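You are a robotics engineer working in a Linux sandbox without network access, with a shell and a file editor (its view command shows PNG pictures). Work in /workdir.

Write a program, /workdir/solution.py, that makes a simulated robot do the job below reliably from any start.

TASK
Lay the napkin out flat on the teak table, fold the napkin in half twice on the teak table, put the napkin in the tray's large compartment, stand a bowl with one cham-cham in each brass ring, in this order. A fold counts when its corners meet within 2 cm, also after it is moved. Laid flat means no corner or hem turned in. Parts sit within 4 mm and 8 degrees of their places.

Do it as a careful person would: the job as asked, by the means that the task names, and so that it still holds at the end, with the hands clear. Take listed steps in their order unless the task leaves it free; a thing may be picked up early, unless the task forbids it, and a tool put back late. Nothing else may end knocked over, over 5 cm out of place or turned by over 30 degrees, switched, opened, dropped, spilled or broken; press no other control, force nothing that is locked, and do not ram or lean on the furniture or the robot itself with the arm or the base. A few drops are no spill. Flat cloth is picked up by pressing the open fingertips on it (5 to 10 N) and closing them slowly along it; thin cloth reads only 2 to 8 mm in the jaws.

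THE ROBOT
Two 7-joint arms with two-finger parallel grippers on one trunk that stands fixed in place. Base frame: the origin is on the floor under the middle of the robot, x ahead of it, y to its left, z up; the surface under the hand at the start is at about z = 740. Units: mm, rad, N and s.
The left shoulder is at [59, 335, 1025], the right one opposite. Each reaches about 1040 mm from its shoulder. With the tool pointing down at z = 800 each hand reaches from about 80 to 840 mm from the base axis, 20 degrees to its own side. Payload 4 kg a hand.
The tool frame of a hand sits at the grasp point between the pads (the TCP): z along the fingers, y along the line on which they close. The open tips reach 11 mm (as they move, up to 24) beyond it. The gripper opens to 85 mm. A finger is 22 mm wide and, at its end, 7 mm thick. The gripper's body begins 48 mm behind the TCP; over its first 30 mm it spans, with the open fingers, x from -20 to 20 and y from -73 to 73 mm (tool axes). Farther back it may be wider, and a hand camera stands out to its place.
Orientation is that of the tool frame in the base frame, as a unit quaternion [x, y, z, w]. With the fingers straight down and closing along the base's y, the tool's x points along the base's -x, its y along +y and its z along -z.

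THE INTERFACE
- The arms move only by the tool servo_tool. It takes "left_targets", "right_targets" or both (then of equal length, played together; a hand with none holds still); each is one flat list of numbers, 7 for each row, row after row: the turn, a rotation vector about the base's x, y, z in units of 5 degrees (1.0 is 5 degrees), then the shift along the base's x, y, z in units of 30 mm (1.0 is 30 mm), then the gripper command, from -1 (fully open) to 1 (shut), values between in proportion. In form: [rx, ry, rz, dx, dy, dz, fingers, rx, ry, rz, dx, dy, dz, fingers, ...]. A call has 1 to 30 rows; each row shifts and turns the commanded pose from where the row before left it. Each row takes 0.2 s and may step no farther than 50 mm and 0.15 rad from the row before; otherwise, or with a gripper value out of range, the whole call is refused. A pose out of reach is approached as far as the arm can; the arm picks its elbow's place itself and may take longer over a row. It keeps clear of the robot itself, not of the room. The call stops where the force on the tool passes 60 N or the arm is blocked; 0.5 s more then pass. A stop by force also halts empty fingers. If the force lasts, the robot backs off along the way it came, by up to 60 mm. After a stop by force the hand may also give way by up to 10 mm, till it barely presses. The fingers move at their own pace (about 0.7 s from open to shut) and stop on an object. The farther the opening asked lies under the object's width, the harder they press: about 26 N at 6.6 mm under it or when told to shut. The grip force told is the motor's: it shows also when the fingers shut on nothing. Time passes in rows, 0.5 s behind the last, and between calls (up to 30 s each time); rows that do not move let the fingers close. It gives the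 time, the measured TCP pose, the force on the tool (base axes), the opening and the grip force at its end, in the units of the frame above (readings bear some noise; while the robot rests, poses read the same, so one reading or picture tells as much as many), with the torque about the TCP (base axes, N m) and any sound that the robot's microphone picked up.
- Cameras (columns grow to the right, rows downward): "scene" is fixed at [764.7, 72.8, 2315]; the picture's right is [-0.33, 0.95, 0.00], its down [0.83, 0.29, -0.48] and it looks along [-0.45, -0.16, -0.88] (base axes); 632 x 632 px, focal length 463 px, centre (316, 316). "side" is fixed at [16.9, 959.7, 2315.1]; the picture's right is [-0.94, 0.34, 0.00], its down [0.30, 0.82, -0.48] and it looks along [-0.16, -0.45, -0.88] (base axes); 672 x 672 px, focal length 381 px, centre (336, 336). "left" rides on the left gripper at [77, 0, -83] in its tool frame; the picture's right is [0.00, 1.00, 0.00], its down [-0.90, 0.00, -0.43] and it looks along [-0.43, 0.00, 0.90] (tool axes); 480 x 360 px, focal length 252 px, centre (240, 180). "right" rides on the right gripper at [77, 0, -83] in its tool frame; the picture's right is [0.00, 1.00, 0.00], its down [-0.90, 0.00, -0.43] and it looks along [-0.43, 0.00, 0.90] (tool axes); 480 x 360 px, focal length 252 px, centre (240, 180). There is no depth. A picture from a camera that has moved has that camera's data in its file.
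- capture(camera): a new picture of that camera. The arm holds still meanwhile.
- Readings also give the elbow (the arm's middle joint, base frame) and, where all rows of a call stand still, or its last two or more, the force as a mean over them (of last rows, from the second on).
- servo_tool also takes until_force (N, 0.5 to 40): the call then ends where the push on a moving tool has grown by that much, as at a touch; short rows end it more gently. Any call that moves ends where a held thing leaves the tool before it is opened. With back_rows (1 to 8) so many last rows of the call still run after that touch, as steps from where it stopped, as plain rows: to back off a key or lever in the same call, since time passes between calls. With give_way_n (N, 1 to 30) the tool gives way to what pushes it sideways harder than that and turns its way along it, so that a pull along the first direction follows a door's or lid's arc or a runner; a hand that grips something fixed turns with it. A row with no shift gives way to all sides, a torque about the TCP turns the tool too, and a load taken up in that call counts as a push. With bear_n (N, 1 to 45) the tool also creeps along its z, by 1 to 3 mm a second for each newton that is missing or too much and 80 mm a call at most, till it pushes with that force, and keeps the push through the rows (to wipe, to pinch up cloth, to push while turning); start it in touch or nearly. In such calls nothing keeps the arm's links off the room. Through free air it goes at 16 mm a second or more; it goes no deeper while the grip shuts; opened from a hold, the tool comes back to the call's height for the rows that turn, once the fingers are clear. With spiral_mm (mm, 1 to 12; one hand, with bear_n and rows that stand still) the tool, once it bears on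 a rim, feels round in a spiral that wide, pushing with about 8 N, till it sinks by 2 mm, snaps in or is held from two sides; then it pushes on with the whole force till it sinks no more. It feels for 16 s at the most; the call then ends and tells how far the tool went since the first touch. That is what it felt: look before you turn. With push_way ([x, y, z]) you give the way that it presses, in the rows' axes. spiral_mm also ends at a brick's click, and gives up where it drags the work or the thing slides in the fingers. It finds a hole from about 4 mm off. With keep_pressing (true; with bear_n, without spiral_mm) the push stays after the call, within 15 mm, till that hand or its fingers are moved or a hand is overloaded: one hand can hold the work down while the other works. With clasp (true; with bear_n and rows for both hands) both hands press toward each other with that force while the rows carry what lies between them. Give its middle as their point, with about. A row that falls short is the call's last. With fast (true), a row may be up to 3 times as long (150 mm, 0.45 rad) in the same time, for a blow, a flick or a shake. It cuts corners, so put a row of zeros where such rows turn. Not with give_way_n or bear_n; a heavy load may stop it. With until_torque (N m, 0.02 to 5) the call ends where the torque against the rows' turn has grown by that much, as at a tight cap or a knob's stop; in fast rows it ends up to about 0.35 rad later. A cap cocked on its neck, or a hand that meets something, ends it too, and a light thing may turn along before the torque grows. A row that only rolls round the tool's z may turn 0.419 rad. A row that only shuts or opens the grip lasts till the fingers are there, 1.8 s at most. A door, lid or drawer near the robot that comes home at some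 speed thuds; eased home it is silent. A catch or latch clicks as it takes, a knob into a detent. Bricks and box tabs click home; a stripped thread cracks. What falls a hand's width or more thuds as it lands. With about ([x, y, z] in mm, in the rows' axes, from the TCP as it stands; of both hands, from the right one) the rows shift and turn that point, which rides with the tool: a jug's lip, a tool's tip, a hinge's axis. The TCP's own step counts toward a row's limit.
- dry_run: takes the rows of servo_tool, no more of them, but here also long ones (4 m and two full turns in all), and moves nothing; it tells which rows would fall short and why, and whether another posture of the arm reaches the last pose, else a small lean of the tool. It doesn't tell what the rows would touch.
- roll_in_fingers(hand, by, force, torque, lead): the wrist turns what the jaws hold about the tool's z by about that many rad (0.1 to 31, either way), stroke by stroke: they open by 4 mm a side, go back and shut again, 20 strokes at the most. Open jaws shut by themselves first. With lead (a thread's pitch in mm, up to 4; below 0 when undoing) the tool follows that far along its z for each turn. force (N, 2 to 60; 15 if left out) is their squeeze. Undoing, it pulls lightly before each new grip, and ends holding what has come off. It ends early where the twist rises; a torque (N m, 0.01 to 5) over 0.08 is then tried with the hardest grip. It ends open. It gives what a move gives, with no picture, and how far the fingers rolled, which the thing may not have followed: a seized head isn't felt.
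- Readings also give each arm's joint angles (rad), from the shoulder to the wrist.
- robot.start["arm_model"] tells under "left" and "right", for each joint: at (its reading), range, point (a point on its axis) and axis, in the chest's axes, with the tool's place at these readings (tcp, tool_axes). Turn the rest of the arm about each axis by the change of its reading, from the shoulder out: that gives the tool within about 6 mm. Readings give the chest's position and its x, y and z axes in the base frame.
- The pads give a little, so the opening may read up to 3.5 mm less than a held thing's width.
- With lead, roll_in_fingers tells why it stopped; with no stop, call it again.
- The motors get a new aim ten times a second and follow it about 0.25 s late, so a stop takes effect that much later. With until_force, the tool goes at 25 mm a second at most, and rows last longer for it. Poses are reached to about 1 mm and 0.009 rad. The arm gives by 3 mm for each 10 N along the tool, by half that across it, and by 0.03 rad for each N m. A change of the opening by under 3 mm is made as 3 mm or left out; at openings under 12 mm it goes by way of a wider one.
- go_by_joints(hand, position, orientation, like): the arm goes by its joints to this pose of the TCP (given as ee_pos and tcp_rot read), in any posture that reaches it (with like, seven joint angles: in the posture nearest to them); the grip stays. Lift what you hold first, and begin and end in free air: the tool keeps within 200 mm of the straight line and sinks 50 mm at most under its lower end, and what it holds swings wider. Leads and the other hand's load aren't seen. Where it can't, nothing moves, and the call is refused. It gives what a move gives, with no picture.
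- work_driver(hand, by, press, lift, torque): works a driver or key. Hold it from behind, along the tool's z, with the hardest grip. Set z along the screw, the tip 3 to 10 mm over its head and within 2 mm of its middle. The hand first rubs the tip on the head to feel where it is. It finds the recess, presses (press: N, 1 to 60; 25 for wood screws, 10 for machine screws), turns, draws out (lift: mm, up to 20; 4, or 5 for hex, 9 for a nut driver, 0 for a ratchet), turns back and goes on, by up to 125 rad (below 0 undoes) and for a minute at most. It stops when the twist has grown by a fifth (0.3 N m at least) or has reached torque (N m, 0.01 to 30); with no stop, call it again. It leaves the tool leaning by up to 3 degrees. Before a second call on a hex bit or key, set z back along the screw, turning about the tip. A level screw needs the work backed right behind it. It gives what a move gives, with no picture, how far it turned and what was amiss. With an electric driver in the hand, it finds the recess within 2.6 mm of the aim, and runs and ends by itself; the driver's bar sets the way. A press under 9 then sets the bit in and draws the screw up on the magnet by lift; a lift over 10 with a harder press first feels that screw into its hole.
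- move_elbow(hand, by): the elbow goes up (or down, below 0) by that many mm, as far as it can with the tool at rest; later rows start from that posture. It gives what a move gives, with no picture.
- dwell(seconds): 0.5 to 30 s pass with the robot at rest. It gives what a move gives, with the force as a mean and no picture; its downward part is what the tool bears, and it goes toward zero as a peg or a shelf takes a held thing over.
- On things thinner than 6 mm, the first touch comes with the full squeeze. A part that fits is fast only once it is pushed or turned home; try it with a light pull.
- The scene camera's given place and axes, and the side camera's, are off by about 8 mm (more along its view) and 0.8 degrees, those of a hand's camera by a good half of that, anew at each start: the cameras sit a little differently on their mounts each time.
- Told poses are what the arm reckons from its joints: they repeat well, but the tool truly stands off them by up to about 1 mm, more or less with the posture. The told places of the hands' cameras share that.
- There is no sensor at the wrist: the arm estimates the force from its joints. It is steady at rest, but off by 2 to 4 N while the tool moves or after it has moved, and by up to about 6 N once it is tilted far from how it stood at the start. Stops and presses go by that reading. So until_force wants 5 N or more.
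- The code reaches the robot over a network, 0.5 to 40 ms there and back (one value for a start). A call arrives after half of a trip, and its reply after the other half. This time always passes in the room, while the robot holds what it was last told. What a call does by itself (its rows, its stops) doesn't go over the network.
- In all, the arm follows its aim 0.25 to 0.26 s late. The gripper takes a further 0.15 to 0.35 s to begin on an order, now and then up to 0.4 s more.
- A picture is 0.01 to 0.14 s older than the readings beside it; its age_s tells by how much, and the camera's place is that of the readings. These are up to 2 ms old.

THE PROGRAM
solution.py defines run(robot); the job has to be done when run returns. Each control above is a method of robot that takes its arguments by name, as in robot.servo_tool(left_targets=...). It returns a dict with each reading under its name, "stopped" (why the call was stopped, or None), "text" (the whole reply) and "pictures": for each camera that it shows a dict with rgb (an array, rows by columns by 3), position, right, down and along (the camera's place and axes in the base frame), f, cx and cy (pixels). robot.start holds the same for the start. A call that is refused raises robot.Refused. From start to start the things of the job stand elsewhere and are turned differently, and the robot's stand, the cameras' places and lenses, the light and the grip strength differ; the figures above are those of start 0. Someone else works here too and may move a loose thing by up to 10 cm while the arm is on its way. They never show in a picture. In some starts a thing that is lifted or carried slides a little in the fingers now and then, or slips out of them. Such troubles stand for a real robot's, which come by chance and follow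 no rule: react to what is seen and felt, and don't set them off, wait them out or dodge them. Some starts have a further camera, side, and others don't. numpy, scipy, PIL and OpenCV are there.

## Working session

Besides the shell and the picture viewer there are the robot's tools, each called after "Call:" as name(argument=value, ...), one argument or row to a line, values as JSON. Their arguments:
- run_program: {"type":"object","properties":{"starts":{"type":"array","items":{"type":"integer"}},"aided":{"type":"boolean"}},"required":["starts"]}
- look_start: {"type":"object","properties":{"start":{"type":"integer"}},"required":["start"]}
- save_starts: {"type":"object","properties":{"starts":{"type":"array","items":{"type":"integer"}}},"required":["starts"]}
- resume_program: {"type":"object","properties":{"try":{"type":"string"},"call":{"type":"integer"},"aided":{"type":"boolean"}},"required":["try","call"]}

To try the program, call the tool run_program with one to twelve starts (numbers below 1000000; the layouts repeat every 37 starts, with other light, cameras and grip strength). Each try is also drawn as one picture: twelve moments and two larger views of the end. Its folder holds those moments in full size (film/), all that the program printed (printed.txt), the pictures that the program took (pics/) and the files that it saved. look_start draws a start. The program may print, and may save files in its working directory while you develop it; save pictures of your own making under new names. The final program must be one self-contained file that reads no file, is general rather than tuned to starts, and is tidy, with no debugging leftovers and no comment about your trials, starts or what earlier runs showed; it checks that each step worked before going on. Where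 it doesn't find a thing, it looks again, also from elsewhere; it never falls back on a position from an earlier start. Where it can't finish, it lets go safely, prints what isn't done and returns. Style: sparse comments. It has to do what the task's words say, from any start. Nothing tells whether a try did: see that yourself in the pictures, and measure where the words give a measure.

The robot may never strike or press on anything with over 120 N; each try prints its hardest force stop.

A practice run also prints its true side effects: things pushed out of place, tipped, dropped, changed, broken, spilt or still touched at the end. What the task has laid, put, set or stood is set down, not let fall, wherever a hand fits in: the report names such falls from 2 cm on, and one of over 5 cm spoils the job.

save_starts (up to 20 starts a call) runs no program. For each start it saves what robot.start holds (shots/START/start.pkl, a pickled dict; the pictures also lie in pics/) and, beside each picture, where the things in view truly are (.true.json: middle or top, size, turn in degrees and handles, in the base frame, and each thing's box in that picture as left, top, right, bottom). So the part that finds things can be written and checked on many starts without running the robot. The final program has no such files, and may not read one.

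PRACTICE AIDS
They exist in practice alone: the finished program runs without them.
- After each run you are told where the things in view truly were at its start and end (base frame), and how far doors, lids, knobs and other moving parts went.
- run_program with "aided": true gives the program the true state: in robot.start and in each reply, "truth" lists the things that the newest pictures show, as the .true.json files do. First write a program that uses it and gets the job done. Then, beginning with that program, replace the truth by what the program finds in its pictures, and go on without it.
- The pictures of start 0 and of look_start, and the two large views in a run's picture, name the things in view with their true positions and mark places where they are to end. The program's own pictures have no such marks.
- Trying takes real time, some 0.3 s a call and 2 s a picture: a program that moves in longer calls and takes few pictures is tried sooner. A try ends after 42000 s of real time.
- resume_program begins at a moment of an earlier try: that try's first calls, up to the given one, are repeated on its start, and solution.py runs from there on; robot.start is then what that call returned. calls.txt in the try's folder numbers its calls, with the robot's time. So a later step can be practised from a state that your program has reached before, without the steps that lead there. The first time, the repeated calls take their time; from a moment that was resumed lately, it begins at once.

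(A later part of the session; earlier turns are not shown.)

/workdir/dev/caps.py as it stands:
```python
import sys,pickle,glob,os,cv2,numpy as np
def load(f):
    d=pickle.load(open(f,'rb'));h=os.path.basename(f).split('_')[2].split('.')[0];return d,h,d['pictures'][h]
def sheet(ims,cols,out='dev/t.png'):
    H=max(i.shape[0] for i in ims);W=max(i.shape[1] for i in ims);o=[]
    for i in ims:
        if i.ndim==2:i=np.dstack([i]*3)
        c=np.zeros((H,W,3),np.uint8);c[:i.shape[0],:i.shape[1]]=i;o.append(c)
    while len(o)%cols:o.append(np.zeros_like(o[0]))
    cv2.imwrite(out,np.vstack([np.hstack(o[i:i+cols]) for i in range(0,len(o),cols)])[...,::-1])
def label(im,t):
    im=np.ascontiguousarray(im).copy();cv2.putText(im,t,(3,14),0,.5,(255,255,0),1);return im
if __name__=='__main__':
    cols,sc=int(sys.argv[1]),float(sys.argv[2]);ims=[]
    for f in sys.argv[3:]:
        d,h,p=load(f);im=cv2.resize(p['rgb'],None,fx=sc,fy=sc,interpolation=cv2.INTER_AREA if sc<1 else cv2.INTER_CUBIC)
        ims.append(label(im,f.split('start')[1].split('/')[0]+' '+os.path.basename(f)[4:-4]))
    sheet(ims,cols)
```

```bash
cd /workdir; cat dev/p3.py
```

```text
# ---------------------------------------------------------------- the table

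class Scene:
    """What was last seen on the teak table."""

    def __init__(self, arms):
        self.arms = arms
        self.table = self.tray = self.plate = self.napkin = None
        self.bowls, self.shots, self.serving = [], [], False

    def look_pair(self, centre, spread, distance):
        self.arms.travel({hand: view(hand, np.array([centre[0], centre[1] + spread * side, TABLE]), distance, 90 * side)
                          for hand, side in SIDE.items()})
        return [self.arms.look(hand) for hand in HANDS]

    def look_at(self, hand, at, distance, yaw=None):
        """A plan of the level of this point, from a camera above it."""
        if yaw is None:
            yaw = nearest(yaws(hand, at, self.arms.pose[hand][3], 10), self.arms.pose[hand][3])
        self.arms.travel({hand: view(hand, at, distance, yaw)})
        return Plan([self.arms.look(hand)], at[2], at, 0.5 * distance, distance / 300)

    def look_wide(self, centre):
        self.shots += self.look_pair((np.clip(centre[0] - 60, 450, 640), np.clip(centre[1], -280, 330)), 300, 500)

    def find_top(self):
        """Looks down from above the table's middle, as far as that is known, until the middle stays where it is."""
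        first = [Shot(self.arms.robot.start['pictures'][hand], self.arms.offsets[hand]) for hand in HANDS]
        aim = None
        for blind in ((600, 0), (600, -250), (600, 300), (450, 0)):
            self.table = find_table(Plan(self.shots + first, TABLE, (600, 0), (500, 900), 4))
            centre = blind if self.table is None else self.table.mean(0)
            if aim is not None and norm(np.subtract(centre, aim)) < 90:
                return
            aim = centre
            self.look_wide(aim)
        if self.table is None:
            raise Trouble('the teak table cannot be found')

    def survey(self):
        self.shots = []
        for shift in ((0, 0), (-120, 50), (120, -50)):
            if self.table is None:
                self.find_top()
            else:
                self.look_wide(self.table.mean(0) + shift)
            self.arms.wall = self.table[1, 0] + 5
            near = self.table.mean(0) - (70, 0) + shift if self.napkin is None or any(shift) else self.napkin
            self.shots += self.look_pair(near, 95, 340)
            missing = self.take_stock()
            if not missing:
                return
        raise Trouble(f'{missing} cannot be found')

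    def take_stock(self):
        """Finds the things in the survey's shots; tells what is missing."""
        area = self.table.mean(0), (self.table[1] - self.table[0]) / 2 + 30, 1.5
        plan = Plan(self.shots, TRAY_RIM, *area)
        tray, plates = find_tray(plan, inside(self.table, plan.xy, 20)), find_dishes(plan, PLATE_RADIUS, inside(self.table, plan.xy, 30))
        if tray is None or not plates:
            return 'the tray' if plates else 'the plate'
        self.tray, self.plate = tray, plates[0]
        plan = Plan(self.shots, TABLE + BOWL_HEIGHT, *area)
        bowls = find_dishes(plan, BOWL_RADIUS, inside(self.table, plan.xy, 15) & ~plan.within(self.plate, 90))
        bowls = [bowl for bowl in bowls if self.serving or not inside(tray, bowl)]
        if len(bowls) < 2:
            return 'a bowl'
        self.bowls = bowls[:2]
        plan = Plan(self.shots, CLOTH, *area)
        try:
            self.napkin = Cloth(plan, self.off_dishes(plan)).centre
        except Trouble:
            return 'the napkin'

    def dishes(self):
        return [(self.plate, PLATE_RADIUS)] + [(bowl, BOWL_RADIUS) for bowl in self.bowls]

    def off_dishes(self, plan):
        return np.all([inside(self.table, plan.xy, -20)] + [~plan.within(c, radius + 6) for c, radius in self.dishes()], 0)

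    def disturbed(self, shots, cloth):
        """Whether a dish or the tray shows where there was none."""
        for z, radius, known in ((PLATE_RIM, PLATE_RADIUS, [self.plate]), (TABLE + BOWL_HEIGHT, BOWL_RADIUS, self.bowls)):
            plan = Plan(shots, z, self.napkin, 300, 1.5)
            allowed = inside(self.table, plan.xy, 20) & ~inside(self.tray, plan.xy) & (cloth.plan.at(cloth.mask, plan.xy) < 0.5)
            found = find_dishes(plan, radius, allowed & (radius == PLATE_RADIUS or ~plan.within(self.plate, 90)))
            if any(norm(nearest(known, centre) - centre) > 25 for centre in found):
                return True
        return (plan.teal & inside(self.table, plan.xy) & ~inside(self.tray, plan.xy, -25)).sum() * plan.scale ** 2 > 1500

    def look_at_napkin(self, shots=None):
        for distance in (340, 340, 440, 520, 340):
            if distance > 500:
                self.survey()
            shots = shots or self.look_pair(self.napkin, 0.28 * distance, distance)
            with contextlib.suppress(Trouble):
                plan = Plan(shots, CLOTH, self.napkin, 260, 1.0)
                cloth = Cloth(plan, self.off_dishes(plan))
                self.napkin = cloth.centre
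                if cloth.whole:
                    if self.disturbed(shots, cloth):
                        self.survey()
                    return cloth
            shots = None
        raise Trouble('the napkin cannot be seen whole')

    def floor(self, xy):
        if inside(self.tray, xy):
            return TRAY_FLOOR
        return PLATE_FLOOR if norm(xy - self.plate) < PLATE_RADIUS - 10 else TABLE

    def free(self, xy, margin):
        """Whether a place is this far from the table's edges, the dishes and the tray's walls."""
        low, high = self.tray
        compartment = np.array([(high[0] - TRAY_SIZE[1], low[1]), high])
        return (inside(self.table, xy, margin) and all(norm(xy - centre) > radius + margin for centre, radius in self.dishes())
                and (not inside(self.tray, xy, -margin) or inside(compartment, xy, margin + 6)))

    def free_spot(self, bowl, hands, near, leftmost=-np.inf):
        """The free place nearest to a point where these hands can stand and take this bowl."""
        spots = np.mgrid[tuple(slice(low + 65, high - 65, 10) for low, high in self.table.T)].reshape(2, -1).T
        good = ~inside(self.tray, spots, -70) & (spots[:, 1] > leftmost)
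        others = [dish for dish in self.dishes() if norm(dish[0] - bowl) > 30]
        for centre, radius in others + ([] if inside(self.tray, self.napkin) else [(self.napkin, 130)]):
            good &= np.linalg.norm(spots - centre, axis=1) > radius + BOWL_RADIUS + 25
        for hand in hands:
            good &= abs(np.linalg.norm(spots - SHOULDER[hand][:2], axis=1) - 485) < 205
        if not good.any():
            raise Trouble('there is no free place for a bowl')
        return nearest(spots[good], near)


def inside(box, xy, margin=0):
    return ((xy > box[0] + margin) & (xy < box[1] - margin)).all(-1)


def nearer_hand(xy):
    return 'left' if xy[1] > 0 else 'right'


# ---------------------------------------------------------------- bowls and sweets

class Server:
    """Moves the dishes and the cham-chams."""

    def __init__(self, scene):
        self.scene, self.arms = scene, scene.arms
        self.rings, self.taken_from = [], {}

    def find_bowl(self, hand, index, yaw=None):
        """Looks into a bowl and notes its place; tells how many cham-chams it holds."""
        bowls = self.scene.bowls
        for distance in (210, 380, 210):
            rim = self.scene.floor(bowls[index]) + BOWL_HEIGHT
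            plan = self.scene.look_at(hand, np.append(bowls[index], rim), distance, yaw)
            found = find_dishes(plan, BOWL_RADIUS, ~plan.within(bowls[1 - index], 50) & ~plan.within(self.scene.plate, 70))
            if found:
                moved, bowls[index] = norm(found[0] - bowls[index]), found[0]
                if moved < 25 and distance < 300:
                    plan = Plan(plan.shots, rim - 14, found[0], 60, 0.8)
                    return len(find_sweets(plan, plan.within(found[0], 19)))
        raise Trouble('a bowl is not where it was')

    def find_loose_sweet(self):
        """The hand for a cham-cham that is in no bowl, its centre and its heading."""
        scene = self.scene

        def loose(plan):
            allowed = [inside(scene.table, plan.xy)] + [~plan.within(bowl, BOWL_RADIUS + 8) for bowl in scene.bowls]
            return find_sweets(plan, np.all(allowed, 0))

        def places():
            yield scene.plate
            scene.survey()
            plan = Plan(scene.shots, TABLE + 12, scene.table.mean(0), (scene.table[1] - scene.table[0]) / 2, 1.5)
            yield from (centre for centre, _ in loose(plan))
            yield from (scene.plate, *scene.bowls, (scene.plate + np.mean(scene.bowls, 0)) / 2)

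        for place in places():
            hand = nearer_hand(place + (0, 100))
            for distance in (270, 190, 190):
                found = loose(scene.look_at(hand, np.append(place, scene.floor(place) + SWEET_HEIGHT / 2), distance))
                if not found:
                    break
                centre, along = min(found, key=lambda sweet: norm(sweet[0] - place))
                if distance < 200 and norm(centre - place) < 15:
                    return hand, centre, along
                place = centre
        raise Trouble('no loose cham-cham can be found')

    def take(self, hand, grip, squeezed, thickness):
        """Comes down round a thing, grips it and lifts it just clear of the dishes."""
        arms = self.arms
        above = leaned(hand, changed(grip, z=TABLE + 65))
        arms.move({hand: above}, {hand: changed(grip, z=grip[2] + 22), 'step': 22}, {hand: grip, 'step': 11})
        self.taken_from[hand] = grip
        arms.move({hand: changed(grip, width=squeezed), 'rows': 3}, rest=2)
        if abs(arms.width(hand) - thickness) > 4:
            raise Trouble('the grip missed')
        lift = TABLE + CARRY - self.scene.floor(grip[:2])
        arms.move({hand: changed(grip, z=grip[2] + lift, width=squeezed), 'step': 14})

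    def carry(self, hand, to):
        arms = self.arms
        thickness = arms.width(hand)
        arms.move(*(dict(leg, step=32) for leg in arms.route(arms.pose, {hand: to})), rest=2)
        if arms.width(hand) < thickness - 2:
            raise Trouble('a thing has slipped out')

    def set_down(self, hand, at):
        held = self.arms.pose[hand][6]
        self.arms.move({hand: changed(at, z=at[2] + 7, width=held), 'step': 14},
                       {hand: changed(at, width=held), 'step': 4}, rest=2)
        self.taken_from.pop(hand, None)
        self.arms.move({hand: at, 'rows': 3}, {}, {hand: changed(at, z=at[2] + 30), 'step': 15})

    def put_back(self):
        """Returns whatever a hand still holds to where it came from."""
        for hand, grip in list(self.taken_from.items()):
            del self.taken_from[hand]
            held = self.arms.pose[hand]
            if self.arms.width(hand) > held[6] + 1.5:
                height = grip[2] + TABLE + CARRY - self.scene.floor(grip[:2])
                self.arms.move({hand: changed(held, z=height), 'step': 14})
                self.carry(hand, changed(grip, z=height, width=held[6]))
                self.set_down(hand, grip)

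    def fill(self, index):
        """Sees to it that a bowl holds a cham-cham."""
        scene, arms = self.scene, self.arms
        if self.find_bowl(nearer_hand(scene.bowls[index]), index):
            return
        hand, centre, along = self.find_loose_sweet()
        bowl = scene.bowls[index]
        yaw = nearest(yaws(hand, centre, along, 180), arms.pose[hand][3])
        grip = leaned(hand, pose(centre, scene.floor(centre) + 5, yaw, 40), most=16)
        arms.travel({hand: changed(grip, z=CLEAR)})
        self.take(hand, grip, SWEET_WIDTH - 3, SWEET_WIDTH)
        yaw = nearest(yaws(hand, bowl, yaw, 10), yaw)
        self.carry(hand, leaned(hand, changed(arms.pose[hand], bowl + 45 * way(yaw) - centre) + (0, 0, 0, yaw - grip[3], 0, 0, 0)))
        plan = Plan([arms.look(hand)], scene.floor(bowl) + BOWL_HEIGHT, bowl, 90, 0.8)
        found = find_dishes(plan, BOWL_RADIUS, plan.within(bowl, 40))
        if not found:
            raise Trouble('a bowl is not where it was')
        scene.bowls[index] = found[0]
        down = leaned(hand, pose(found[0], scene.floor(bowl) + 9.5, yaw, 34), most=16)
        self.carry(hand, changed(down, z=arms.pose[hand][2], width=arms.pose[hand][6]))
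        self.set_down(hand, down)
        if not self.find_bowl(hand, index):
            raise Trouble('the cham-cham is not in the bowl')

    def bowl_grips(self, hand, index, goal):
        """Poses for taking a bowl and for standing it at the goal, leaning alike so that it stays level."""
        scene = self.scene
        others = [dish for k, dish in enumerate(scene.dishes()) if k != index + 1]

        def options(place, lean):
            for yaw in yaws(hand, place, 0, 15):
                grip = pose(place, scene.floor(place) + 15, yaw, OPEN, lean * way(yaw))
                fingers = [place + side * 46 * way(yaw + 90) for side in (1, -1)]
                free = all(norm(finger - centre) > radius + 13 for finger in fingers for centre, radius in others)
                across = not inside(scene.tray, place) or abs(way(yaw)[0]) > 0.6
                if free and across and reaches(hand, grip) and reaches(hand, changed(grip, z=grip[2] + CARRY)):
                    yield grip

        for lean in sorted(range(-15, 16, 3), key=abs):
            pairs = list(itertools.product(options(scene.bowls[index], lean), options(goal, lean)))
            if pairs:
                return min(pairs, key=lambda pair: abs(pair[0][3] - pair[1][3]) + 0.3 * abs(pair[1][3] - 160 * SIDE[hand]))

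    def held_at(self, hand):
        """How far the rim of the held bowl lies ahead of the fingertips, or None where it does not show."""
        p = self.arms.pose[hand]
        plan = Plan([self.arms.look(hand, past_fingers=True)], TABLE + CARRY + BOWL_HEIGHT, p, 60, 0.5)
        seen = plan.peaks(plan.ovals(BOWL_RADIUS, BOWL_RADIUS)[0] * plan.within(p[:2], 16), 0.3, 50)
        return (seen[0] - p[:2]) @ way(p[3]) if seen else None

    def move_bowl(self, hand, index, goal, ring=None):
        scene, arms = self.scene, self.arms
        grips = self.bowl_grips(hand, index, goal)
        if grips:
            sweets = self.find_bowl(hand, index, grips[0][3])
            grips = self.bowl_grips(hand, index, goal)
        if not grips:
            raise Trouble('a bowl cannot be gripped')
        grip, down = grips
        arms.travel({hand: changed(grip, z=CLEAR)})
        self.take(hand, grip, 68, 2 * BOWL_RADIUS)
        held, before = changed(down, z=arms.pose[hand][2], width=68), self.held_at(hand)
        if ring is not None:
            self.carry(hand, leaned(hand, changed(held, 50 * way(held[3]))))
            found = find_rings(Plan([arms.look(hand)], RING_TOP, goal, 85, 0.5))
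            if not found or norm(nearest(found, goal) - goal) > 30:
                raise Trouble('a ring is not where it was')
            goal = self.rings[ring] = nearest(found, goal)
        self.carry(hand, changed(held, goal - held[:2]))
        after = self.held_at(hand)
        slide = 0 if after is None else after - np.clip(before or 0, -5, 5)
        self.set_down(hand, changed(down, goal - slide * way(held[3]) - down[:2]))
        scene.bowls[index] = goal
        if self.find_bowl(hand, index, down[3]) < sweets:
            raise Trouble('a cham-cham has left its bowl')

    def find_places(self):
        """Notes the rings; one that a bowl hides is taken to be where it was, unless the tray has moved."""
        scene = self.scene
        middle = np.array([scene.tray[0, 0] + 55, scene.tray[:, 1].mean(), RING_TOP])
        hand = nearer_hand(middle)
        for yaw in (90, 270, 180):
            self.arms.travel({hand: view(hand, middle, 300, yaw * SIDE[hand])})
            rings = find_rings(Plan([self.arms.look(hand)], RING_TOP, middle, (110, 130), 0.6))
            for bowl in scene.bowls:
                if inside(scene.tray, bowl) and all(norm(bowl - ring) > 50 for ring in rings):
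                    rings.append(nearest([ring for ring in self.rings if norm(ring - bowl) < 25] or [bowl], bowl))
            if len(rings) == 2:
                self.rings = sorted(rings, key=lambda ring: ring[1])
                return
        raise Trouble('the rings cannot be found')

    def stand(self, index, ring):
        """Takes a bowl to a ring, by way of the table where no hand reaches both, until it sits in its middle."""
        scene = self.scene
        for _ in range(4):
            bowl, goal = scene.bowls[index], self.rings[ring]
            hands = [hand for hand in (nearer_hand(goal), OTHER[nearer_hand(goal)]) if self.bowl_grips(hand, index, goal)]
            if not hands:
                self.move_bowl(nearer_hand(bowl), index, scene.free_spot(bowl, HANDS, (bowl + goal) / 2))
                continue
            self.move_bowl(hands[0], index, goal, ring)
            if norm(scene.bowls[index] - self.rings[ring]) < 3.2:
                return
        raise Trouble('a bowl does not sit in its ring')

    def serve(self):
        scene = self.scene
        scene.survey()
        for index in (0, 1):
            self.fill(index)
        self.find_places()
        scene.serving = True
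        order = min(((0, 1), (1, 0)), key=lambda order: sum(
            np.sqrt(norm(scene.bowls[index] - ring)) for index, ring in zip(order, self.rings)))
        for ring, index in enumerate(order):
            if norm(scene.bowls[index] - self.rings[ring]) > 3.2:
                self.stand(index, ring)
        for ring, index in enumerate(order):
            sweets = self.find_bowl(nearer_hand(self.rings[ring]), index)
            if sweets != 1 or norm(scene.bowls[index] - self.rings[ring]) > 6:
                raise Trouble('a ring is not served')

    def push_plate(self, by):
        """Slides the plate to the left with shut fingers."""
        hand = 'left'
        plan = self.scene.look_at(hand, np.append(self.scene.plate, PLATE_RIM), 300, 180)
        found = find_dishes(plan, PLATE_RADIUS)
        if not found or norm(found[0] - self.scene.plate) > 15:
            raise Trouble('the plate is not where it was')
        start = leaned(hand, pose(found[0] - (0, PLATE_RADIUS + 17), TABLE + 7, 180, 0))
        end = leaned(hand, changed(start, (0, by + 9)))
        self.arms.travel({hand: changed(start, z=CLEAR)})
        self.arms.move({hand: changed(start, z=TABLE + 35)}, {hand: start, 'step': 14}, {hand: end, 'step': 5}, {},
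                       {hand: changed(end, (0, -8)), 'step': 8})
        self.scene.plate = found[0] + (0, by)
```

```bash
cd /workdir; cat dev/t25.py; python3 dev/t25.py 'runs/071*' 2>&1 | head -70; cat dev/t23.py
```

```text
import sys,glob,re,numpy as np
np.set_printoptions(precision=0,suppress=True,linewidth=200)
n=np.linalg.norm
for r in sorted(sum([glob.glob(a) for a in sys.argv[1:]],[])):
    L=open(r+'/log.txt').read().split('\n');last=None;o=None;act='';w=''
    for l in L:
        m=re.match(r' ?> (fold_first|fold_second|stow|smooth|spread|toss|pull_apart)\b',l)
        if m:
            act=m[1]
            if act=='fold_first' and last is not None: c=last[:,:2]-last[:,:2].mean(0);o=[int(np.argmax(c@d)) for d in((1,1),(-1,1),(-1,-1),(1,-1))]
            w=[]
        if 'servo' in l and act=='fold_second': w.append(re.findall(r' w([\d.]+)/',l))
        m=re.search(r"= cloth \[ *([-\d.]+) +([-\d.]+)",l)
        if m: cen=np.array([float(m[1]),float(m[2])])
        m=re.search(r'= TRUE (\[\[.*\]\]) ([\d.]+) ([\d.]+) meet',l)
        if m:
            last=np.array(eval(m[1]),float)
            if o and act in('fold_second','stow','smooth'):
                K=last[o];mid=K[1:3,:2].mean(0);d=(mid-cen)/n(mid-cen);R=lambda a:np.array([[np.cos(a),-np.sin(a)],[np.sin(a),np.cos(a)]])
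                mx=max(n(a-b) for a in K for b in K)
                print(r[5:].replace('_start','/'),o[0],act[-6:],'max %.0f'%mx,*(['u',(K[:,:2]-mid)@(R(-np.pi/4)@d),'v',(K[:,:2]-mid)@(R(np.pi/4)@d)] if mx<70 else []),w[-2:-1] if act=='fold_second' else '')
071/630 2 second max 139 [['23.9', '85.1']]
071/630 2 second max 139 [['85.1', '85.1']]
071/633 1 second max 27 u [13.  7. -7. -5.] v [-16.  -3.   3.  -5.] [['23.9', '85.3']]
071/633 1 smooth max 25 u [11.  7. -7. -5.] v [-13.  -3.   3.  -6.] 
071/633 1 smooth max 22 u [10.  7. -7. -5.] v [-11.  -3.   3.  -6.] 
071/633 1 smooth max 19 u [ 9.  7. -7. -5.] v [-8. -3.  3. -5.] 
071/633 1 stow max 24 u [ 5.  6. -6. -3.] v [-18.  -2.   2.  -3.] 
071/633 1 smooth max 23 u [ 5.  6. -6. -3.] v [-18.  -3.   3.  -4.] 
071/633 1 smooth max 21 u [ 4.  6. -6. -3.] v [-16.  -3.   3.  -4.] 
071/633 1 smooth max 14 u [ 2.  6. -6. -4.] v [-5. -1.  1.  1.] 
071/634 2 second max 27 u [-3. -8.  8.  1.] v [-10.   6.  -6. -20.] [['24.4', '85.1']]
071/634 2 smooth max 28 u [-6. -8.  8.  2.] v [  6.   6.  -6. -21.] 
071/634 2 smooth max 30 u [-0. -9.  9.  1.] v [ -1.   6.  -6. -23.] 
071/634 2 smooth max 32 u [ 1. -8.  8.  1.] v [ -3.   6.  -6. -25.] 
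071/634 2 stow max 109 
071/637 1 second max 26 u [-9.  0. -0. -4.] v [-21.   4.  -4.  -4.] [['33.6', '85.2']]
071/637 1 smooth max 24 u [-13.   0.  -0.  -4.] v [-16.   4.  -4.  -6.] 
071/637 1 stow max 36 u [-6. -0.  0. -3.] v [-33.   3.  -3.  -4.] 
071/637 1 smooth max 35 u [-7. -1.  1. -3.] v [-32.   2.  -2.  -4.] 
071/637 1 smooth max 28 u [-9.  0.  0. -2.] v [-27.   0.   0.  -1.] 
071/637 1 smooth max 23 u [-14.   0.   0.  -3.] v [-16.   0.   0.   0.] 
071/637 1 smooth max 23 u [-14.   0.   0.  -3.] v [-16.   0.   0.   0.] 
071/642 1 second max 28 u [14.  4. -4. -5.] v [-21.  -0.   0.  -6.] [['24.1', '85.3']]
071/642 1 smooth max 26 u [13.  4. -4. -4.] v [-20.  -0.   0.  -7.] 
071/642 1 smooth max 22 u [10.  4. -4. -4.] v [-17.   0.  -0.  -7.] 
071/642 1 smooth max 21 u [10.  5. -5. -5.] v [-15.   0.  -0.  -6.] 
071/642 1 stow max 25 u [ 1.  3. -3. -2.] v [-24.   0.  -0.  -7.] 
071/642 1 smooth max 15 u [-1.  3. -3. -2.] v [-13.   0.  -0.  -7.] 
071/642 1 smooth max 14 u [-2.  3. -3. -3.] v [-7. -1.  1. -5.] 
071/642 1 smooth max 22 u [-5.  3. -3. -3.] v [-1. -1.  1. -0.] 
071/643 1 second max 319 [['33.9', '85.0']]
071/643 1 second max 313 [['33.9', '85.0']]
071/643 1 second max 313 [['82.7', '85.0']]
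071/646 1 second max 39 u [ 15.  10. -10.  -6.] v [-27.  -3.   3. -18.] [['24.1', '85.1']]
071/646 1 smooth max 28 u [ 10.  10. -10.  -5.] v [-16.  -3.   3. -18.] 
071/646 1 smooth max 26 u [ 10.  10. -10.  -5.] v [-14.  -3.   3. -18.] 
071/646 1 smooth max 24 u [  8.  10. -10.  -5.] v [-12.  -3.   3. -18.] 
071/646 1 stow max 30 u [ 9.  8. -8. -4.] v [-23.  -2.   2. -13.] 
071/646 1 smooth max 30 u [ 9.  9. -9. -4.] v [-23.  -2.   2. -13.] 
071/646 1 smooth max 26 u [ 8.  9. -9. -3.] v [-14.  -2.   2.  -6.] 
071/646 1 smooth max 31 u [ 5.  9. -9. -5.] v [-4. -2.  2.  1.] 
071/653 2 second max 38 u [20.  4. -4. -9.] v [-24.  -3.   3.  -2.] [['85.2', '84.8']]
071/653 2 smooth max 26 u [15.  3. -3. -9.] v [-13.  -2.   2.  -3.] 
071/653 2 smooth max 24 u [ 14.   3.  -3. -10.] v [-10.  -3.   3.  -3.] 
071/653 2 smooth max 22 u [12.  4. -4. -9.] v [-10.  -2.   2.  -4.] 
071/653 2 stow max 44 u [20.  3. -3. -9.] v [-32.  -2.   2.   1.] 
071/653 2 stow max 44 u [21.  3. -3. -9.] v [-32.  -2.   2.   1.] 
071/657 2 second max 27 u [15.  4. -4. -5.] v [-17.  -3.   3. -10.] [['24.0', '85.3']]
071/657 2 smooth max 21 u [13.  4. -4. -5.] v [-10.  -3.   3. -11.] 
071/657 2 smooth max 17 u [11.  3. -3. -5.] v [ -7.  -3.   3. -11.] 
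071/657 2 smooth max 14 u [ 9.  4. -4. -4.] v [ -4.  -3.   3. -11.] 
071/657 2 stow max 13 u [ 6.  3. -3. -6.] v [-2. -2.  2. -7.] 
071/657 2 stow max 13 u [ 6.  3. -3. -6.] v [-2. -2.  2. -7.] 
exec(open('/workdir/dev/t17.py').read().split('_fold=Folder.fold')[0])
D=dict(order=[0,1,2,3]);START=3;trial=None
L=[]
def log(*a):
    if a[0] in('skip','GRIP'): L.append(' '.join(map(str,a)))
def meet(q): return [0]
exec(open('/workdir/dev/x26.py').read())
true_corners=lambda r:np.zeros((4,3))
np.set_printoptions(precision=0,suppress=True)
for c in [(683,308),(683,208),(733,-142),(533,-242),(483,58),(583,8),(633,108)]:
    c=np.array(c);arms=FakeArms();arms.robot=None;D['arms']=arms;sc=Scene(arms);sc.table=c+np.outer((-.5,.5),TABLE_SIZE);sc.tray=c+(-100,-308)+np.outer((-.5,.5),TRAY_SIZE);sc.plate=c+(60,-203+343+70);sc.bowls=[c+(-200,-203+370+38)]
    arms.wall=sc.table[1,0]+5;f=Folder(sc,None);f.centred=lambda h,g:g;L.clear()
    fold_second_many(f,Rect(f.crease_place+(50,0),80,158));print(c,L,round(arms.step),round(arms.bad),round(arms.lean),round(arms.low),arms.rows/5)
```

```bash
cd /workdir; grep -h -E "RESULT 0:base|RESULT [1-5]:brush60|ORDER|GRIP" runs/071*/log.txt | cut -c1-170; nproc; ls runs | tail -15
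```

```text
ORDER [2, 3, 0, 1]
 GRIP left [466.1  -4.4 749.2 176.1  44.9  -3.1  46. ] -108 200
 RESULT 0:base max 111 u [123. 102.  97. 113.] v [127. 144. 175.  65.] z [1. 4. 1. 5.] w [1.9, 85.1]
 RESULT 1:brush60 max 128 u [123.  97.  86. 124.] v [125. 148. 180.  59.] z [ 1.  3.  1. 10.] w [1.9, 85.1]
ORDER [1, 2, 3, 0]
 GRIP left [368.6 -68.2 749.2 178.7  45.   -1.   46. ] -142 200
 RESULT 0:base max 26 u [165. 166. 152. 158.] v [ 91.  99. 112.  86.] z [4. 1. 1. 1.] w [2.0, 85.3]
 RESULT 3:brush60 max 40 u [155. 155. 144. 117.] v [103. 113. 119. 112.] z [4. 1. 1. 1.] w [2.0, 85.3]
ORDER [2, 3, 0, 1]
 GRIP left [422.5 -58.6 749.2 178.8  45.   -0.9  46. ] -90 200
 RESULT 0:base max 36 u [130. 126. 135. 131.] v [126. 136. 131. 100.] z [2. 1. 1. 1.] w [2.5, 85.1]
 RESULT 2:brush60 max 25 u [124. 126. 134. 127.] v [112. 120. 113.  95.] z [3. 1. 1. 1.] w [2.5, 85.1]
ORDER [1, 2, 3, 0]
 GRIP left [ 364.9 -108.   749.2  182.4   45.     1.9   46. ] -142 200
 RESULT 0:base max 22 u [149. 145. 151. 149.] v [114. 131. 111. 109.] z [2. 2. 2. 1.] w [2.1, 85.2]
 RESULT 2:brush60 max 26 u [139. 151. 152. 149.] v [102. 125. 114. 108.] z [4. 1. 2. 1.] w [2.1, 85.2]
ORDER [1, 2, 3, 0]
 GRIP left [561.1 282.7 749.2 182.4  45.    1.9  46. ] -142 200
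 RESULT 0:base max 19 u [139. 135. 128. 131.] v [126. 142. 141. 130.] z [7. 3. 1. 1.] w [2.0, 85.3]
 RESULT 4:brush60 max 27 u [147. 138. 129. 129.] v [118. 138. 138. 131.] z [4. 2. 1. 1.] w [2.0, 85.3]
ORDER [1, 2, 3, 0]
 GRIP left [426.9 -63.3 749.2 181.9  45.    1.5  46. ] -108 200
 GRIP left [416.4 -63.5 749.2 181.8  45.    1.4  46. ] -108 200
ORDER [1, 2, 3, 0]
 GRIP left [463.1 -17.9 749.2 177.5  45.   -2.   46. ] -90 200
 RESULT 0:base max 32 u [169. 167. 152. 157.] v [ 79. 103. 106.  84.] z [2. 2. 1. 1.] w [1.9, 85.1]
 RESULT 5:brush60 max 42 u [167. 171. 155. 150.] v [59. 85. 98. 75.] z [1. 1. 1. 1.] w [1.9, 85.1]
ORDER [2, 3, 0, 1]
 GRIP left [343.3  46.1 749.2 178.   45.   -1.6  46. ] -142 200
 RESULT 0:base max 25 u [163. 155. 147. 142.] v [ 95. 109. 114.  99.] z [4. 1. 1. 1.] w [2.0, 84.8]
 RESULT 3:brush60 max 41 u [172. 158. 148. 143.] v [ 79. 103. 112. 100.] z [1. 1. 1. 1.] w [2.0, 84.8]
ORDER [2, 3, 0, 1]
 GRIP left [467.1  -4.7 749.2 177.5  45.   -2.   46. ] -108 200
 RESULT 0:base max 21 u [157. 149. 141. 139.] v [113. 116. 120. 103.] z [1. 1. 1. 1.] w [2.4, 85.3]
 RESULT 2:brush60 max 21 u [163. 155. 148. 142.] v [101. 108. 113.  98.] z [1. 1. 1. 1.] w [2.4, 85.3]
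2
068_start622
069_start622
070_start622
071_start630
071_start633
071_start634
071_start637
071_start639
071_start642
071_start643
071_start646
071_start648
071_start651
071_start653
071_start657
```

```bash
cd /workdir; for r in runs/071_start{630,633,634,637,642,643,646,653,657}; do echo $r; awk '/^> fold_second/{f=1} /^> (stow|smooth|toss|spread|look)/{f=0} f' $r/log.txt | awk '/> pinch/{g=1} /HANG|TROUBLE/{if(g)print; g=0} g' | grep -v "> pinch" | sed -E 's/ +/ /g; s/servo //' | cut -c1-130 | tail -n +2 | head -24; done
```

```text
runs/071_start630
 #72 138.1 l [451.7 0. 764.5] F[-1.2 -1. 3.2] w46.4/0.1 
 #73 146.7 l [451. 0.2 766.4] F[-2.3 -1.5 7.4] w7.2/6.2 
 #74 147.8 l [451. 0.2 766.4] F[-2.4 -1.5 7.5] w7.2/5.6 
 #75 148.9 l [451. 0.2 766.4] F[-1.9 -1.7 5.7] w6.8/5.9 
 #76 150.0 l [451. 0.3 766.5] F[-1.4 -2.1 3.7] w6.8/5.4 
 #77 151.5 l [449.6 0.4 771.5] F[-0.5 -1. 1.2] w1.9/36.0 
 #78 152.4 l [449.1 -0.2 788.2] F[-0.1 -0.9 -1. ] w1.9/36.1 
 #79 159.0 l [624.7 253.8 997.2] F[ 1.1 -1. -0.8] w1.9/35.7 
 HANG 0:base lean [ 2.9 -0.9] side [ 4. -16. -31. 41.] normal [ 4. 6. -11. -36.] z [-194. -193. -215. -180.]
runs/071_start633
 #59 105.4 l [353.5 -64.5 763.7] F[ 0.3 -0.2 5.3] w46.3/0.2 
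 #60 113.8 l [352.7 -64.6 765.5] F[2.4 1.7 8.1] w5.2/6.3 
 #61 114.9 l [352.7 -64.6 765.5] F[2.4 1.7 8.2] w5.2/5.8 
 #62 116.0 l [352.6 -64.2 765.5] F[2.3 0.8 5.7] w4.3/4.3 
 #63 117.6 l [352.5 -65. 765.7] F[1.6 1. 4. ] w2.0/32.2 
 #64 118.5 l [351.8 -64.6 770.3] F[2.3 1. 0.5] w2.0/32.8 
 #65 119.4 l [352.1 -64.1 788. ] F[ 2.2 0.5 -0.2] w2.0/33.3 
 #66 125.9 l [680.6 73.4 996.8] F[0.3 0.8 0.1] w2.0/32.2 
 #67 126.6 l [680.6 73.4 996.9] F[0.2 0.8 0. ] w2.0/32.9 
 HANG 0:base lean [ 1.8 -2.4] side [44. 36. 21. 28.] normal [40. 30. 15. -0.] z [-193. -204. -205. -205.]
runs/071_start634
 #148 278.8 l [407.7 -54.5 764.2] F[-3.5 -3. 6.7] w45.6/0.0 
 #149 283.2 l [405.9 -54.6 765.6] F[-3.7 -2.6 4.8] w2.5/27.5 
 #150 284.1 l [405.4 -54. 771.2] F[-2.8 -1.7 0.4] w2.5/27.3 
 #151 285.0 l [405.8 -53.8 788.5] F[-3.5 -1.4 0.5] w2.5/27.5 
 #152 291.6 l [474.3 215.6 996.5] F[-0.6 -0.9 -0.5] w2.5/27.2 
 HANG 0:base lean [3. 0.] side [ 5. -2. 5. 19.] normal [-13. -11. -29. -28.] z [-195. -201. -206. -193.]
runs/071_start637
 #85 150.1 l [ 349.1 -108.2 762.7] F[0. 1.2 0.8] w46.5/0.1 
 #86 153.7 l [ 347.9 -108.1 763.9] F[-0.5 2.6 4.7] w2.1/36.3 
 #87 154.6 l [ 347.9 -108. 769.4] F[-0.2 1.6 0.5] w2.1/36.6 
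 #88 155.6 l [ 347.8 -108. 787.1] F[-0.9 1.3 0.2] w2.1/37.2 
 #89 162.1 l [673.9 19.2 996.6] F[0.6 0.2 1.2] w2.1/36.7 
 HANG 0:base lean [6.6 1.3] side [25. 12. 28. 30.] normal [38. 45. 18. 14.] z [-194. -204. -207. -209.]
runs/071_start642
 #55 105.0 l [546.3 285.6 764.2] F[-3.3 0.3 5.5] w46.4/0.6 
 #56 113.4 l [545.4 285.2 766. ] F[-0.9 -0.1 8.9] w5.2/4.7 
 #57 114.6 l [545.4 285.2 766. ] F[-0.8 -0.1 8.5] w5.2/4.3 
 #58 115.7 l [545.4 285.2 766. ] F[-0.7 0. 7.1] w5.2/4.5 
 #59 116.8 l [545.3 285.1 766.1] F[-0.2 -0.6 5.1] w4.9/4.1 
 #60 118.3 l [544.4 285.3 770.3] F[-1. 0.3 -0.6] w2.0/37.9 
 #61 119.2 l [544.5 285.6 787.3] F[-0.6 -0.8 -1. ] w2.0/37.8 
 #62 125.1 l [766.7 417.7 997.5] F[-0.6 0.2 -1.2] w2.0/37.6 
 HANG 0:base lean [9.7 3.8] side [ 7. -8. -8. -3.] normal [39. 35. 21. 17.] z [-196. -208. -207. -206.]
runs/071_start643
 #56 94.5 l [411.4 -61.5 764. ] F[-0.9 -0.3 7.4] w45.6/0.4 
 #57 103.9 l [409.9 -62.1 765.9] F[-0.6 -0.7 8.9] w0.0/8.2 
 #58 105.0 l [409.7 -60.6 770.8] F[ 0.2 -1.1 1.3] w0.0/7.6 stopped in row 2 (left hand): the held thing left the tool; the command
 TROUBLE the fingers do not hold the cloth
 #66 118.8 l [400.8 -63.1 790. ] F[ 0.5 -0.8 2.4] w46.0/0.1 
 #67 120.3 l [401.5 -64.3 763.8] F[ 0.4 -0.7 6.1] w46.0/0.7 
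 #68 129.1 l [400.6 -64.1 765.5] F[0.5 0.1 8.6] w0.0/12.4 
 #69 130.0 l [399.4 -64.1 769.9] F[-0.4 -0.5 1.9] w0.0/11.3 
 TROUBLE the fingers do not hold the cloth
runs/071_start646
 #54 111.1 l [448.4 -14.4 764.2] F[-1.9 1.5 4.2] w46.2/0.3 
 #55 115.0 l [447.6 -14.2 766. ] F[ 0. -1.1 3.9] w1.9/37.7 
 #56 116.0 l [446.7 -14.4 770.1] F[-0.6 -1. -2. ] w1.9/37.7 
 #57 116.9 l [446.9 -13.7 788.2] F[-1.2 -1. -0.4] w1.9/37.4 
 #58 123.5 l [517.5 269.3 997. ] F[ 0. -1.2 0.1] w1.9/38.1 
 #59 124.2 l [517.5 269.2 996.9] F[-0.1 -1.2 0.2] w1.9/38.3 
 HANG 0:base lean [3. 0.] side [43. 19. 13. 25.] normal [32. 25. 21. 3.] z [-190. -207. -203. -201.]
runs/071_start653
 #74 143.0 l [328.4 50.4 763.8] F[-2.9 -1. 6.7] w46.1/0.2 
 #75 147.2 l [326.9 49.6 765.6] F[-1. -2.2 10. ] w2.0/35.9 
 #76 148.1 l [327.2 50.7 770.3] F[-1.4 -2.6 1.3] w2.0/35.7 
 #77 149.1 l [326.8 50.6 788. ] F[-0.5 -0.7 1. ] w2.0/35.6 
 #78 155.6 l [652.4 174.9 996.4] F[-2.4 -2.5 1.6] w2.0/35.4 
 #79 156.3 l [652.3 174.9 996.2] F[-2.5 -2.4 1.6] w2.0/35.5 
 HANG 0:base lean [ 1.8 -2.4] side [21. 9. 3. 12.] normal [ 16. 2. -9. -10.] z [-199. -205. -206. -198.]
runs/071_start657
 #72 138.0 l [451.9 -0.8 764.4] F[0.2 0.4 6.5] w45.1/0.6 
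 #73 143.4 l [451. -0.9 766. ] F[ 1.2 -0.1 4.4] w2.4/27.8 
 #74 144.4 l [449.9 -0.1 771.7] F[ 1.4 -0.8 -0.9] w1.9/27.6 
 #75 145.3 l [450.6 -0.1 788.7] F[ 0.2 0.2 -0.7] w1.9/27.7 
 #76 152.2 l [621.7 251.7 997. ] F[-0.5 -0.1 -0.9] w1.9/27.8 
 HANG 0:base lean [ 2.9 -0.9] side [15. 10. 0. 12.] normal [ 6. 3. -12. -13.] z [-207. -205. -207. -194.]
```

```bash
cd /workdir; cp dev/p4.py dev/p4_071.py; cp dev/p1.py dev/p1_071.py; cat dev/t17.py; cat dev/t22.py; grep -h -B3 -A1 "= short" runs/071_start{633,642,646}/log.txt | grep -E "short" | tr '\n' ' '
```

```text
src=open('/workdir/dev/t15.py').read().split('for tx,ty')[0];exec(src)
import json
class FakeArms(Arms):
    def __init__(s): s.pose={h:aside(h) for h in HANDS};s.reading={h+'_joint angles':[0]*7 for h in HANDS};s.reset();s.drift={}
    def reset(s): s.gap=999;s.lean=0;s.step=0;s.rows=0;s.bad=0;s.low=0
    def width(s,h): return 2.0
    def force(s,h): return np.array([0,0,7.5*(s.pose[h][2]<746)])
    def play(s,path):
        s.rows+=len(path)+1.5
        for a,b in zip(path,path[1:]):
            s.pose.update(b);s.reading.update({h+'_ee_pos':tool_frame(p)[0] for h,p in b.items()});s.gap=min(s.gap,gap(s.pose))
            for h in b:
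                s.step=max(s.step,norm(tool_frame(a[h])[0]-tool_frame(b[h])[0]),50/.15*(tool_frame(a[h])[1]*tool_frame(b[h])[1].inv()).magnitude())
                if b[h][6]<60: s.lean=max(s.lean,norm(b[h][4:6]));s.low=max(s.low,norm(b[h][4:6])*(b[h][2]<755))
                tcp,turn=tool_frame(b[h]);s.bad=max(s.bad,norm(tcp-WRIST*turn.apply([0,0,1])-SHOULDER[h]))
class Rect:
    def __init__(s,c,hx,hy): s.centre=np.array(c,float);s.q=s.centre+np.array([(-hx,-hy),(hx,-hy),(hx,hy),(-hx,hy)])
    def quadrangle(s): return s.q
    square=Cloth.square
    def stripe(s,p,a): return p
    def tips(s): return {'left':Corner(0,s.q[3],way(-90),way(0)),'right':Corner(1,s.q[0],way(0),way(90))}
class Diamond(Rect):
    def __init__(s,c): s.centre=np.array(c,float);s.q=s.centre+np.array([(0,-112),(112,0),(0,112),(-112,0)])
_fold=Folder.fold
def fold(s,grips,moves,c,**k):
    if len(grips)==1:
        h,=grips;print('    ',h,grips[h][4:6].round(),moves[0][3][h].round(),round(norm(moves[0][3][h][:2]-moves[0][-1][h][:2])),[l[h][4:6].round().astype(int).tolist() for l in moves[0] if h in l][::2])
    _fold(s,grips,moves,c,**k)
Folder.fold=fold
tables=set()
for k in range(37):
    d=json.load(open(glob.glob(f'/workdir/shots/{k}/pics/*scene*.true.json')[0]));d=d if isinstance(d,list) else d['things']
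    tables|={tuple((t.get('centre') or t.get('top'))[:2]) for t in d if t['name']=='teak table'}
for c in sorted(tables):
    c=np.array(c);arms=FakeArms();sc=Scene(arms);sc.table=c+np.outer((-.5,.5),TABLE_SIZE);sc.tray=c+(-100,-308)+np.outer((-.5,.5),TRAY_SIZE);sc.plate=c+(60,-203+343+70);sc.bowls=[c+(-200,-203+370+38)]
    arms.wall=sc.table[1,0]+5;f=Folder(sc,None);f.centred=lambda h,g:g;out=[];flat=Rect(f.middle,155,155)
    f.stretch=lambda half,xy,h:by_corners(114)
    def draw(h):
        f.pinch_corners({h:f.corner_grips(flat.tips())[h]});f.draw_out(h)
    for name,job in dict(s0=lambda:f.spread(f.corner_grips(flat.tips()),0),sR=lambda:f.spread(f.corner_grips(flat.tips()),-90),sL=lambda:f.spread(f.corner_grips(flat.tips()),90),
        scL=lambda:arms.move(by_corners(114).at(f.middle,330)) or arms.reset() or arms.move(*f.scraping(by_corners(114),'left')),scR=lambda:arms.move(by_corners(114).at(f.middle,330)) or arms.reset() or arms.move(*f.scraping(by_corners(114),'right')),dL=lambda:draw('left'),dR=lambda:draw('right'),f1=lambda:f.fold_first(flat),f2=lambda:f.fold_second(Rect(f.crease_place+(50,0),80,158)),st=lambda:f.stow(Rect((f.front+125,sc.tray[1,1]+150),80,80)),sm=lambda:f.smooth(Rect((f.front+125,sc.tray[1,1]+150),80,80)),sm2=lambda:f.smooth(Rect(f.compartment,80,80))).items():
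        if len(sys.argv)>1 and name not in sys.argv: continue
        sc.look_pair=None;arms.travel({h:view(h,np.array([f.middle[0],f.lane+95*sd,TABLE]),340,90*sd) for h,sd in SIDE.items()});arms.reset()
        try: job();out.append(f'{name} g{arms.gap:.0f} l{arms.lean:.0f}/{arms.low:.0f}'+(f' STEP{arms.step:.0f}' if arms.step>49.5 else '')+(f' FAR{arms.bad:.0f}' if arms.bad>726 else ''))
        except Exception as e: out.append(f'{name} X {str(e)[-22:]}')
    print(c.astype(int),'|'.join(out))
import sys,glob,pickle,os
for p in ('p1','p2','p3','p4'): exec(open(f'/workdir/dev/{p}.py').read())
sys.path.insert(0,'/workdir/dev');from caps import sheet,label
np.set_printoptions(precision=0,suppress=True,linewidth=220)
def clouds(globs,keep=lambda d:True):
    for r in sorted(sum([glob.glob(a) for a in globs],[])):
        L=open(r+'/log.txt').read().split('\n');caps=[];n=0
        for l in L:
            if 'cap_' in l and ('look_at_napkin' in l or 'survey' in l): caps.append(l.split()[-1])
            if '= cloth' in l:
                n+=1
                try: d=pickle.load(open(f'{r}/cloth_{n:02d}.pkl','rb'))
                except Exception: continue
                if not d['truth'] or not keep(d): continue
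                shots=[]
                for c in caps[-2:]:
                    x=pickle.load(open(r+'/'+c,'rb'));h=c.split('_')[2];shots.append(Shot(x['pictures'][h],x['offsets'][h]))
                plan=Plan(shots,CLOTH,d['origin']+260,260,1.0);m=np.zeros(plan.seen.shape,'u1');cv2.fillPoly(m,[(d['outline']-d['origin'])[:,::-1].astype('i').copy()],1)
                try: yield r[5:].replace('_start','/')+f' {n}',Cloth(plan,plan.shape(m,cv2.MORPH_DILATE,14)),d
                except Trouble: pass
if __name__=='__main__':
  ims=[]
  for name,c,d in clouds(sys.argv[1:],lambda d:0.2<d['truth'][0]['lies_open']<0.3 and d['after'][:4] in('fold','stow','wipe','dres','smoo')):
    q=np.array(d['truth'][0]['own_corners'],float);mx=max(norm(a-b) for a in q for b in q);k,u=c.square();A=q[np.argmax(q[:,2]+0.01*q[:,:2]@(u-left_of(u)))]
    r=(q[:,:2]-k[2])@np.array([u,left_of(u)]).T;sides=[norm(k[i]-k[i-1]) for i in range(4)]
    print(name,d['after'][-6:],'true %.0f est %.0f'%(mx,c.shortfall()),'u',r[:,0],'v',r[:,1],'z',q[:,2]-740,'head %.0f area %.3f'%(heading(u),c.area/NAPKIN**2),np.array(sides),np.sort(cv2.minAreaRect(c.outline.astype('f'))[1]))
= short 11.4 = short 9.6 = short 18.5 = short 16.9 = short 16.5 = short 16.4 = short 11.6 = short 20.1 = short 11.5 = short 10.1 = short 13.8 = short 9.4 = short 20.0 = short 20.4 = short 14.6 
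```

```bash
cd /workdir; python3 dev/t25.py 'runs/065*'; cat dev/f2.py; cat dev/sum.py
```

```text
065/593 3 second max 35 u [ 8.  1. -1.  2.] v [-12.   6.  -6. -29.] [['77.7', '84.7']]
065/593 3 stow max 31 u [-1.  0. -0.  4.] v [-26.   3.  -3. -20.] 
065/596 1 second max 20 u [ 6. -2.  2.  8.] v [ -4.   5.  -5. -13.] [['24.0', '85.1']]
065/596 1 stow max 16 u [ 2. -3.  3.  7.] v [-2.  4. -4. -9.] 
065/598 1 second max 26 u [11.  5. -5. -1.] v [-21.   1.  -1. -12.] [['23.9', '85.2']]
065/598 1 stow max 17 u [ 5.  5. -5. -0.] v [-14.   0.  -0.  -9.] 
065/601 2 second max 89 [['85.1', '24.4']]
065/601 2 stow max 188 
065/605 1 second max 19 u [ 8.  5. -5. -3.] v [-14.  -0.   0.  -9.] [['85.0', '24.1']]
065/605 1 stow max 15 u [ 5.  5. -5. -3.] v [-9. -1.  1. -6.] 
065/609 3 second max 58 u [  1.  -2.   2. -18.] v [  1.   8.  -8. -48.] [['23.9', '85.1']]
065/609 3 stow max 16 u [-3. -1.  1. -4.] v [ -2.   4.  -4. -12.] 
065/612 2 second max 27 u [-7.  4. -4. -5.] v [-15.  -3.   3. -24.] [['23.7', '85.1']]
065/612 2 stow max 27 u [ 3.  5. -5. -8.] v [-22.  -3.   3. -14.] 
065/614 2 second max 22 u [ 8.  2. -2. -6.] v [ -6.   0.  -0. -20.] [['84.8', '24.4']]
065/614 2 stow max 17 u [ 8.  2. -2. -9.] v [-6. -0.  0. -5.] 
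065/615 1 second max 15 u [ 6.  3. -3. -2.] v [-12.   3.  -3.  -9.] [['84.7', '23.9']]
065/615 1 stow max 39 u [10.  2. -2. -2.] v [-36.   2.  -2. -15.] 
065/615 1 stow max 39 u [10.  2. -2. -2.] v [-36.   2.  -2. -15.] 
065/615 1 stow max 39 u [10.  2. -2. -2.] v [-36.   2.  -2. -15.] 
065/618 3 second max 39 u [ 4. -1.  1. -4.] v [ -9.   6.  -6. -33.] [['24.0', '85.1']]
065/618 3 stow max 24 u [ 4. -1.  1. -3.] v [-22.   1.  -1.  -7.] 
065/622 1 second max 32 u [ 13.  11. -11.   2.] v [-21.  -1.   1.  -9.] [['23.5', '85.1']]
065/622 1 stow max 33 u [10.  9. -9. -0.] v [-25.  -1.   1.  -8.] 
import sys,glob,pickle,cv2,numpy as np
sys.path.insert(0,'/workdir/dev')
from caps import sheet,label
# f2.py cols size what runs... : crops round the napkin after the step named what (regex)
import re
cols,size,what=int(sys.argv[1]),int(sys.argv[2]),sys.argv[3];ims=[]
for r in sorted(sum([glob.glob(a) for a in sys.argv[4:]],[])):
    for f in sorted(glob.glob(r+'/cloth_*.pkl')):
        d=pickle.load(open(f,'rb'))
        if not re.search(what,d['after']): continue
        im=d['rgb'].astype('f');im=np.ascontiguousarray((255*np.clip(im/np.percentile(im,99),0,1)**.9).astype('u1'))
        lo,hi=d['outline'].min(0),d['outline'].max(0);c=(lo+hi)/2-d['origin'];h=max(135,(hi-lo).max()/2+12);k=size/(2*h)
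        im=cv2.warpAffine(im,np.array([[k,0,size/2-k*c[1]],[0,k,size/2-k*c[0]]]),(size,size),flags=cv2.INTER_CUBIC)
        px=lambda p:tuple(int(round(v)) for v in ((np.array(p[:2])-d['origin']-c)*k+size/2)[::-1])
        m=''
        if d['truth']:
            q=np.array(d['truth'][0]['own_corners'])
            for i,p in enumerate(q): cv2.circle(im,px(p),3,[(255,0,0),(0,200,0),(0,0,255),(255,0,255)][i],-1)
            m=' %d'%max(np.linalg.norm(a-b) for a in q for b in q)
        ims.append(label(im,f.split('/')[1].replace('_start','/')+' '+d['after'][-12:]+m))
sheet(ims,cols)
import sys,glob,re
for r in sorted(sum([glob.glob(a) for a in sys.argv[1:]],[])):
    L=open(r+'/log.txt').read().split('\n');o=[];act='';c=''
    for l in L:
        m=re.match(r' ?> (pull_apart|spread|toss|fold_first|fold_second|stow|scrape|unfold)\b.*?(-?\d*)$',l)
        if m and not l.startswith('  '): act=m[1].replace('fold_','')[:6]+(m[2] if m[1]=='spread' else '')
        if 'TROUBLE' in l and not act.endswith('!'): act+='!'
        m=re.search(r'= cloth .*area ([\d.]+) \w+ flat (\w+) rect \[ *([\d.]+) +([\d.]+)',l)
        if m: c=m
        m=re.search(r'= TRUE \[\[.*\]\] ([\d.]+) ([\d.]+) meet (.*)',l)
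        if m:
            q=eval(m[3]);s=f'{act} {m[1]}'
            if act[:5]=='first': s+=f' {sorted(q)[:2]} r{float(c[3]):.0f}x{float(c[4]):.0f} a{c[1]}'
            elif act[:4] in('seco','stow'): s+=f' max{max(q)} r{float(c[3]):.0f}x{float(c[4]):.0f}'
            elif c[2]=='True': s+='F'
            if act: o.append(s)
    print(r[5:],' | '.join(o).replace(', ',','),[l for l in L if l.startswith('real') or 'Error' in l])
```

```bash
cd /workdir; for r in runs/065* runs/071*; do echo -n "${r:5} "; awk '/^> stow/{f=1} /^> (smooth|toss|spread|look)/{if(f)exit} f' $r/log.txt | awk '/> pinch/{g=1} g' | grep servo | sed -E 's/.* w([0-9.]+)\/([-0-9.]+).*/\1/' | tr '\n' ' '; echo; done; python3 dev/f2.py 6 260 'stow|second' 'runs/065_start{593,598,609,615,618,622}' runs/065_start593 runs/065_start609 runs/065_start615 runs/065_start618 runs/065_start622 runs/065_start598
```

```text
065_start593 39.5 40.2 8.4 8.4 8.4 8.4 8.0 8.0 3.1 24.1 
065_start596 39.6 40.5 5.9 5.9 5.9 5.9 2.4 2.4 2.4 23.5 
065_start598 39.1 40.0 5.6 5.6 5.6 5.6 3.1 3.1 3.1 24.5 
065_start601 40.0 40.5 2.1 2.1 2.1 2.1 23.9 
065_start605 40.0 40.0 3.2 2.9 2.9 2.9 24.1 
065_start609 39.6 40.5 3.2 2.8 2.8 2.8 23.9 
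065_start612 40.0 40.3 3.2 2.9 2.9 2.9 24.0 
065_start614 39.2 40.0 6.4 6.4 6.4 6.4 4.8 2.8 2.8 24.1 
065_start615 40.1 40.5 11.2 11.2 11.2 11.2 10.8 10.8 2.5 24.3 
065_start618 39.7 40.0 3.5 3.5 3.5 3.5 2.4 2.4 2.4 24.3 
065_start622 39.5 40.0 2.8 2.8 2.8 2.8 23.5 
065_start626 
071_start630 
071_start633 39.6 40.0 4.3 4.3 4.1 4.1 3.2 3.2 3.2 23.9 
071_start634 39.5 40.0 2.0 2.0 2.0 2.0 24.1 
071_start637 40.5 40.8 3.3 3.3 3.3 3.3 3.3 3.3 3.3 24.0 
071_start639 
071_start642 39.1 39.7 6.1 6.1 6.1 4.9 4.3 4.3 4.3 24.4 
071_start643 
071_start646 40.0 40.3 3.0 3.0 3.0 3.0 24.1 
071_start648 
071_start651 
071_start653 40.0 40.5 3.2 2.7 2.7 2.7 23.6 
071_start657 39.7 40.0 4.1 4.1 4.1 4.1 4.1 4.1 4.1 24.0 
```

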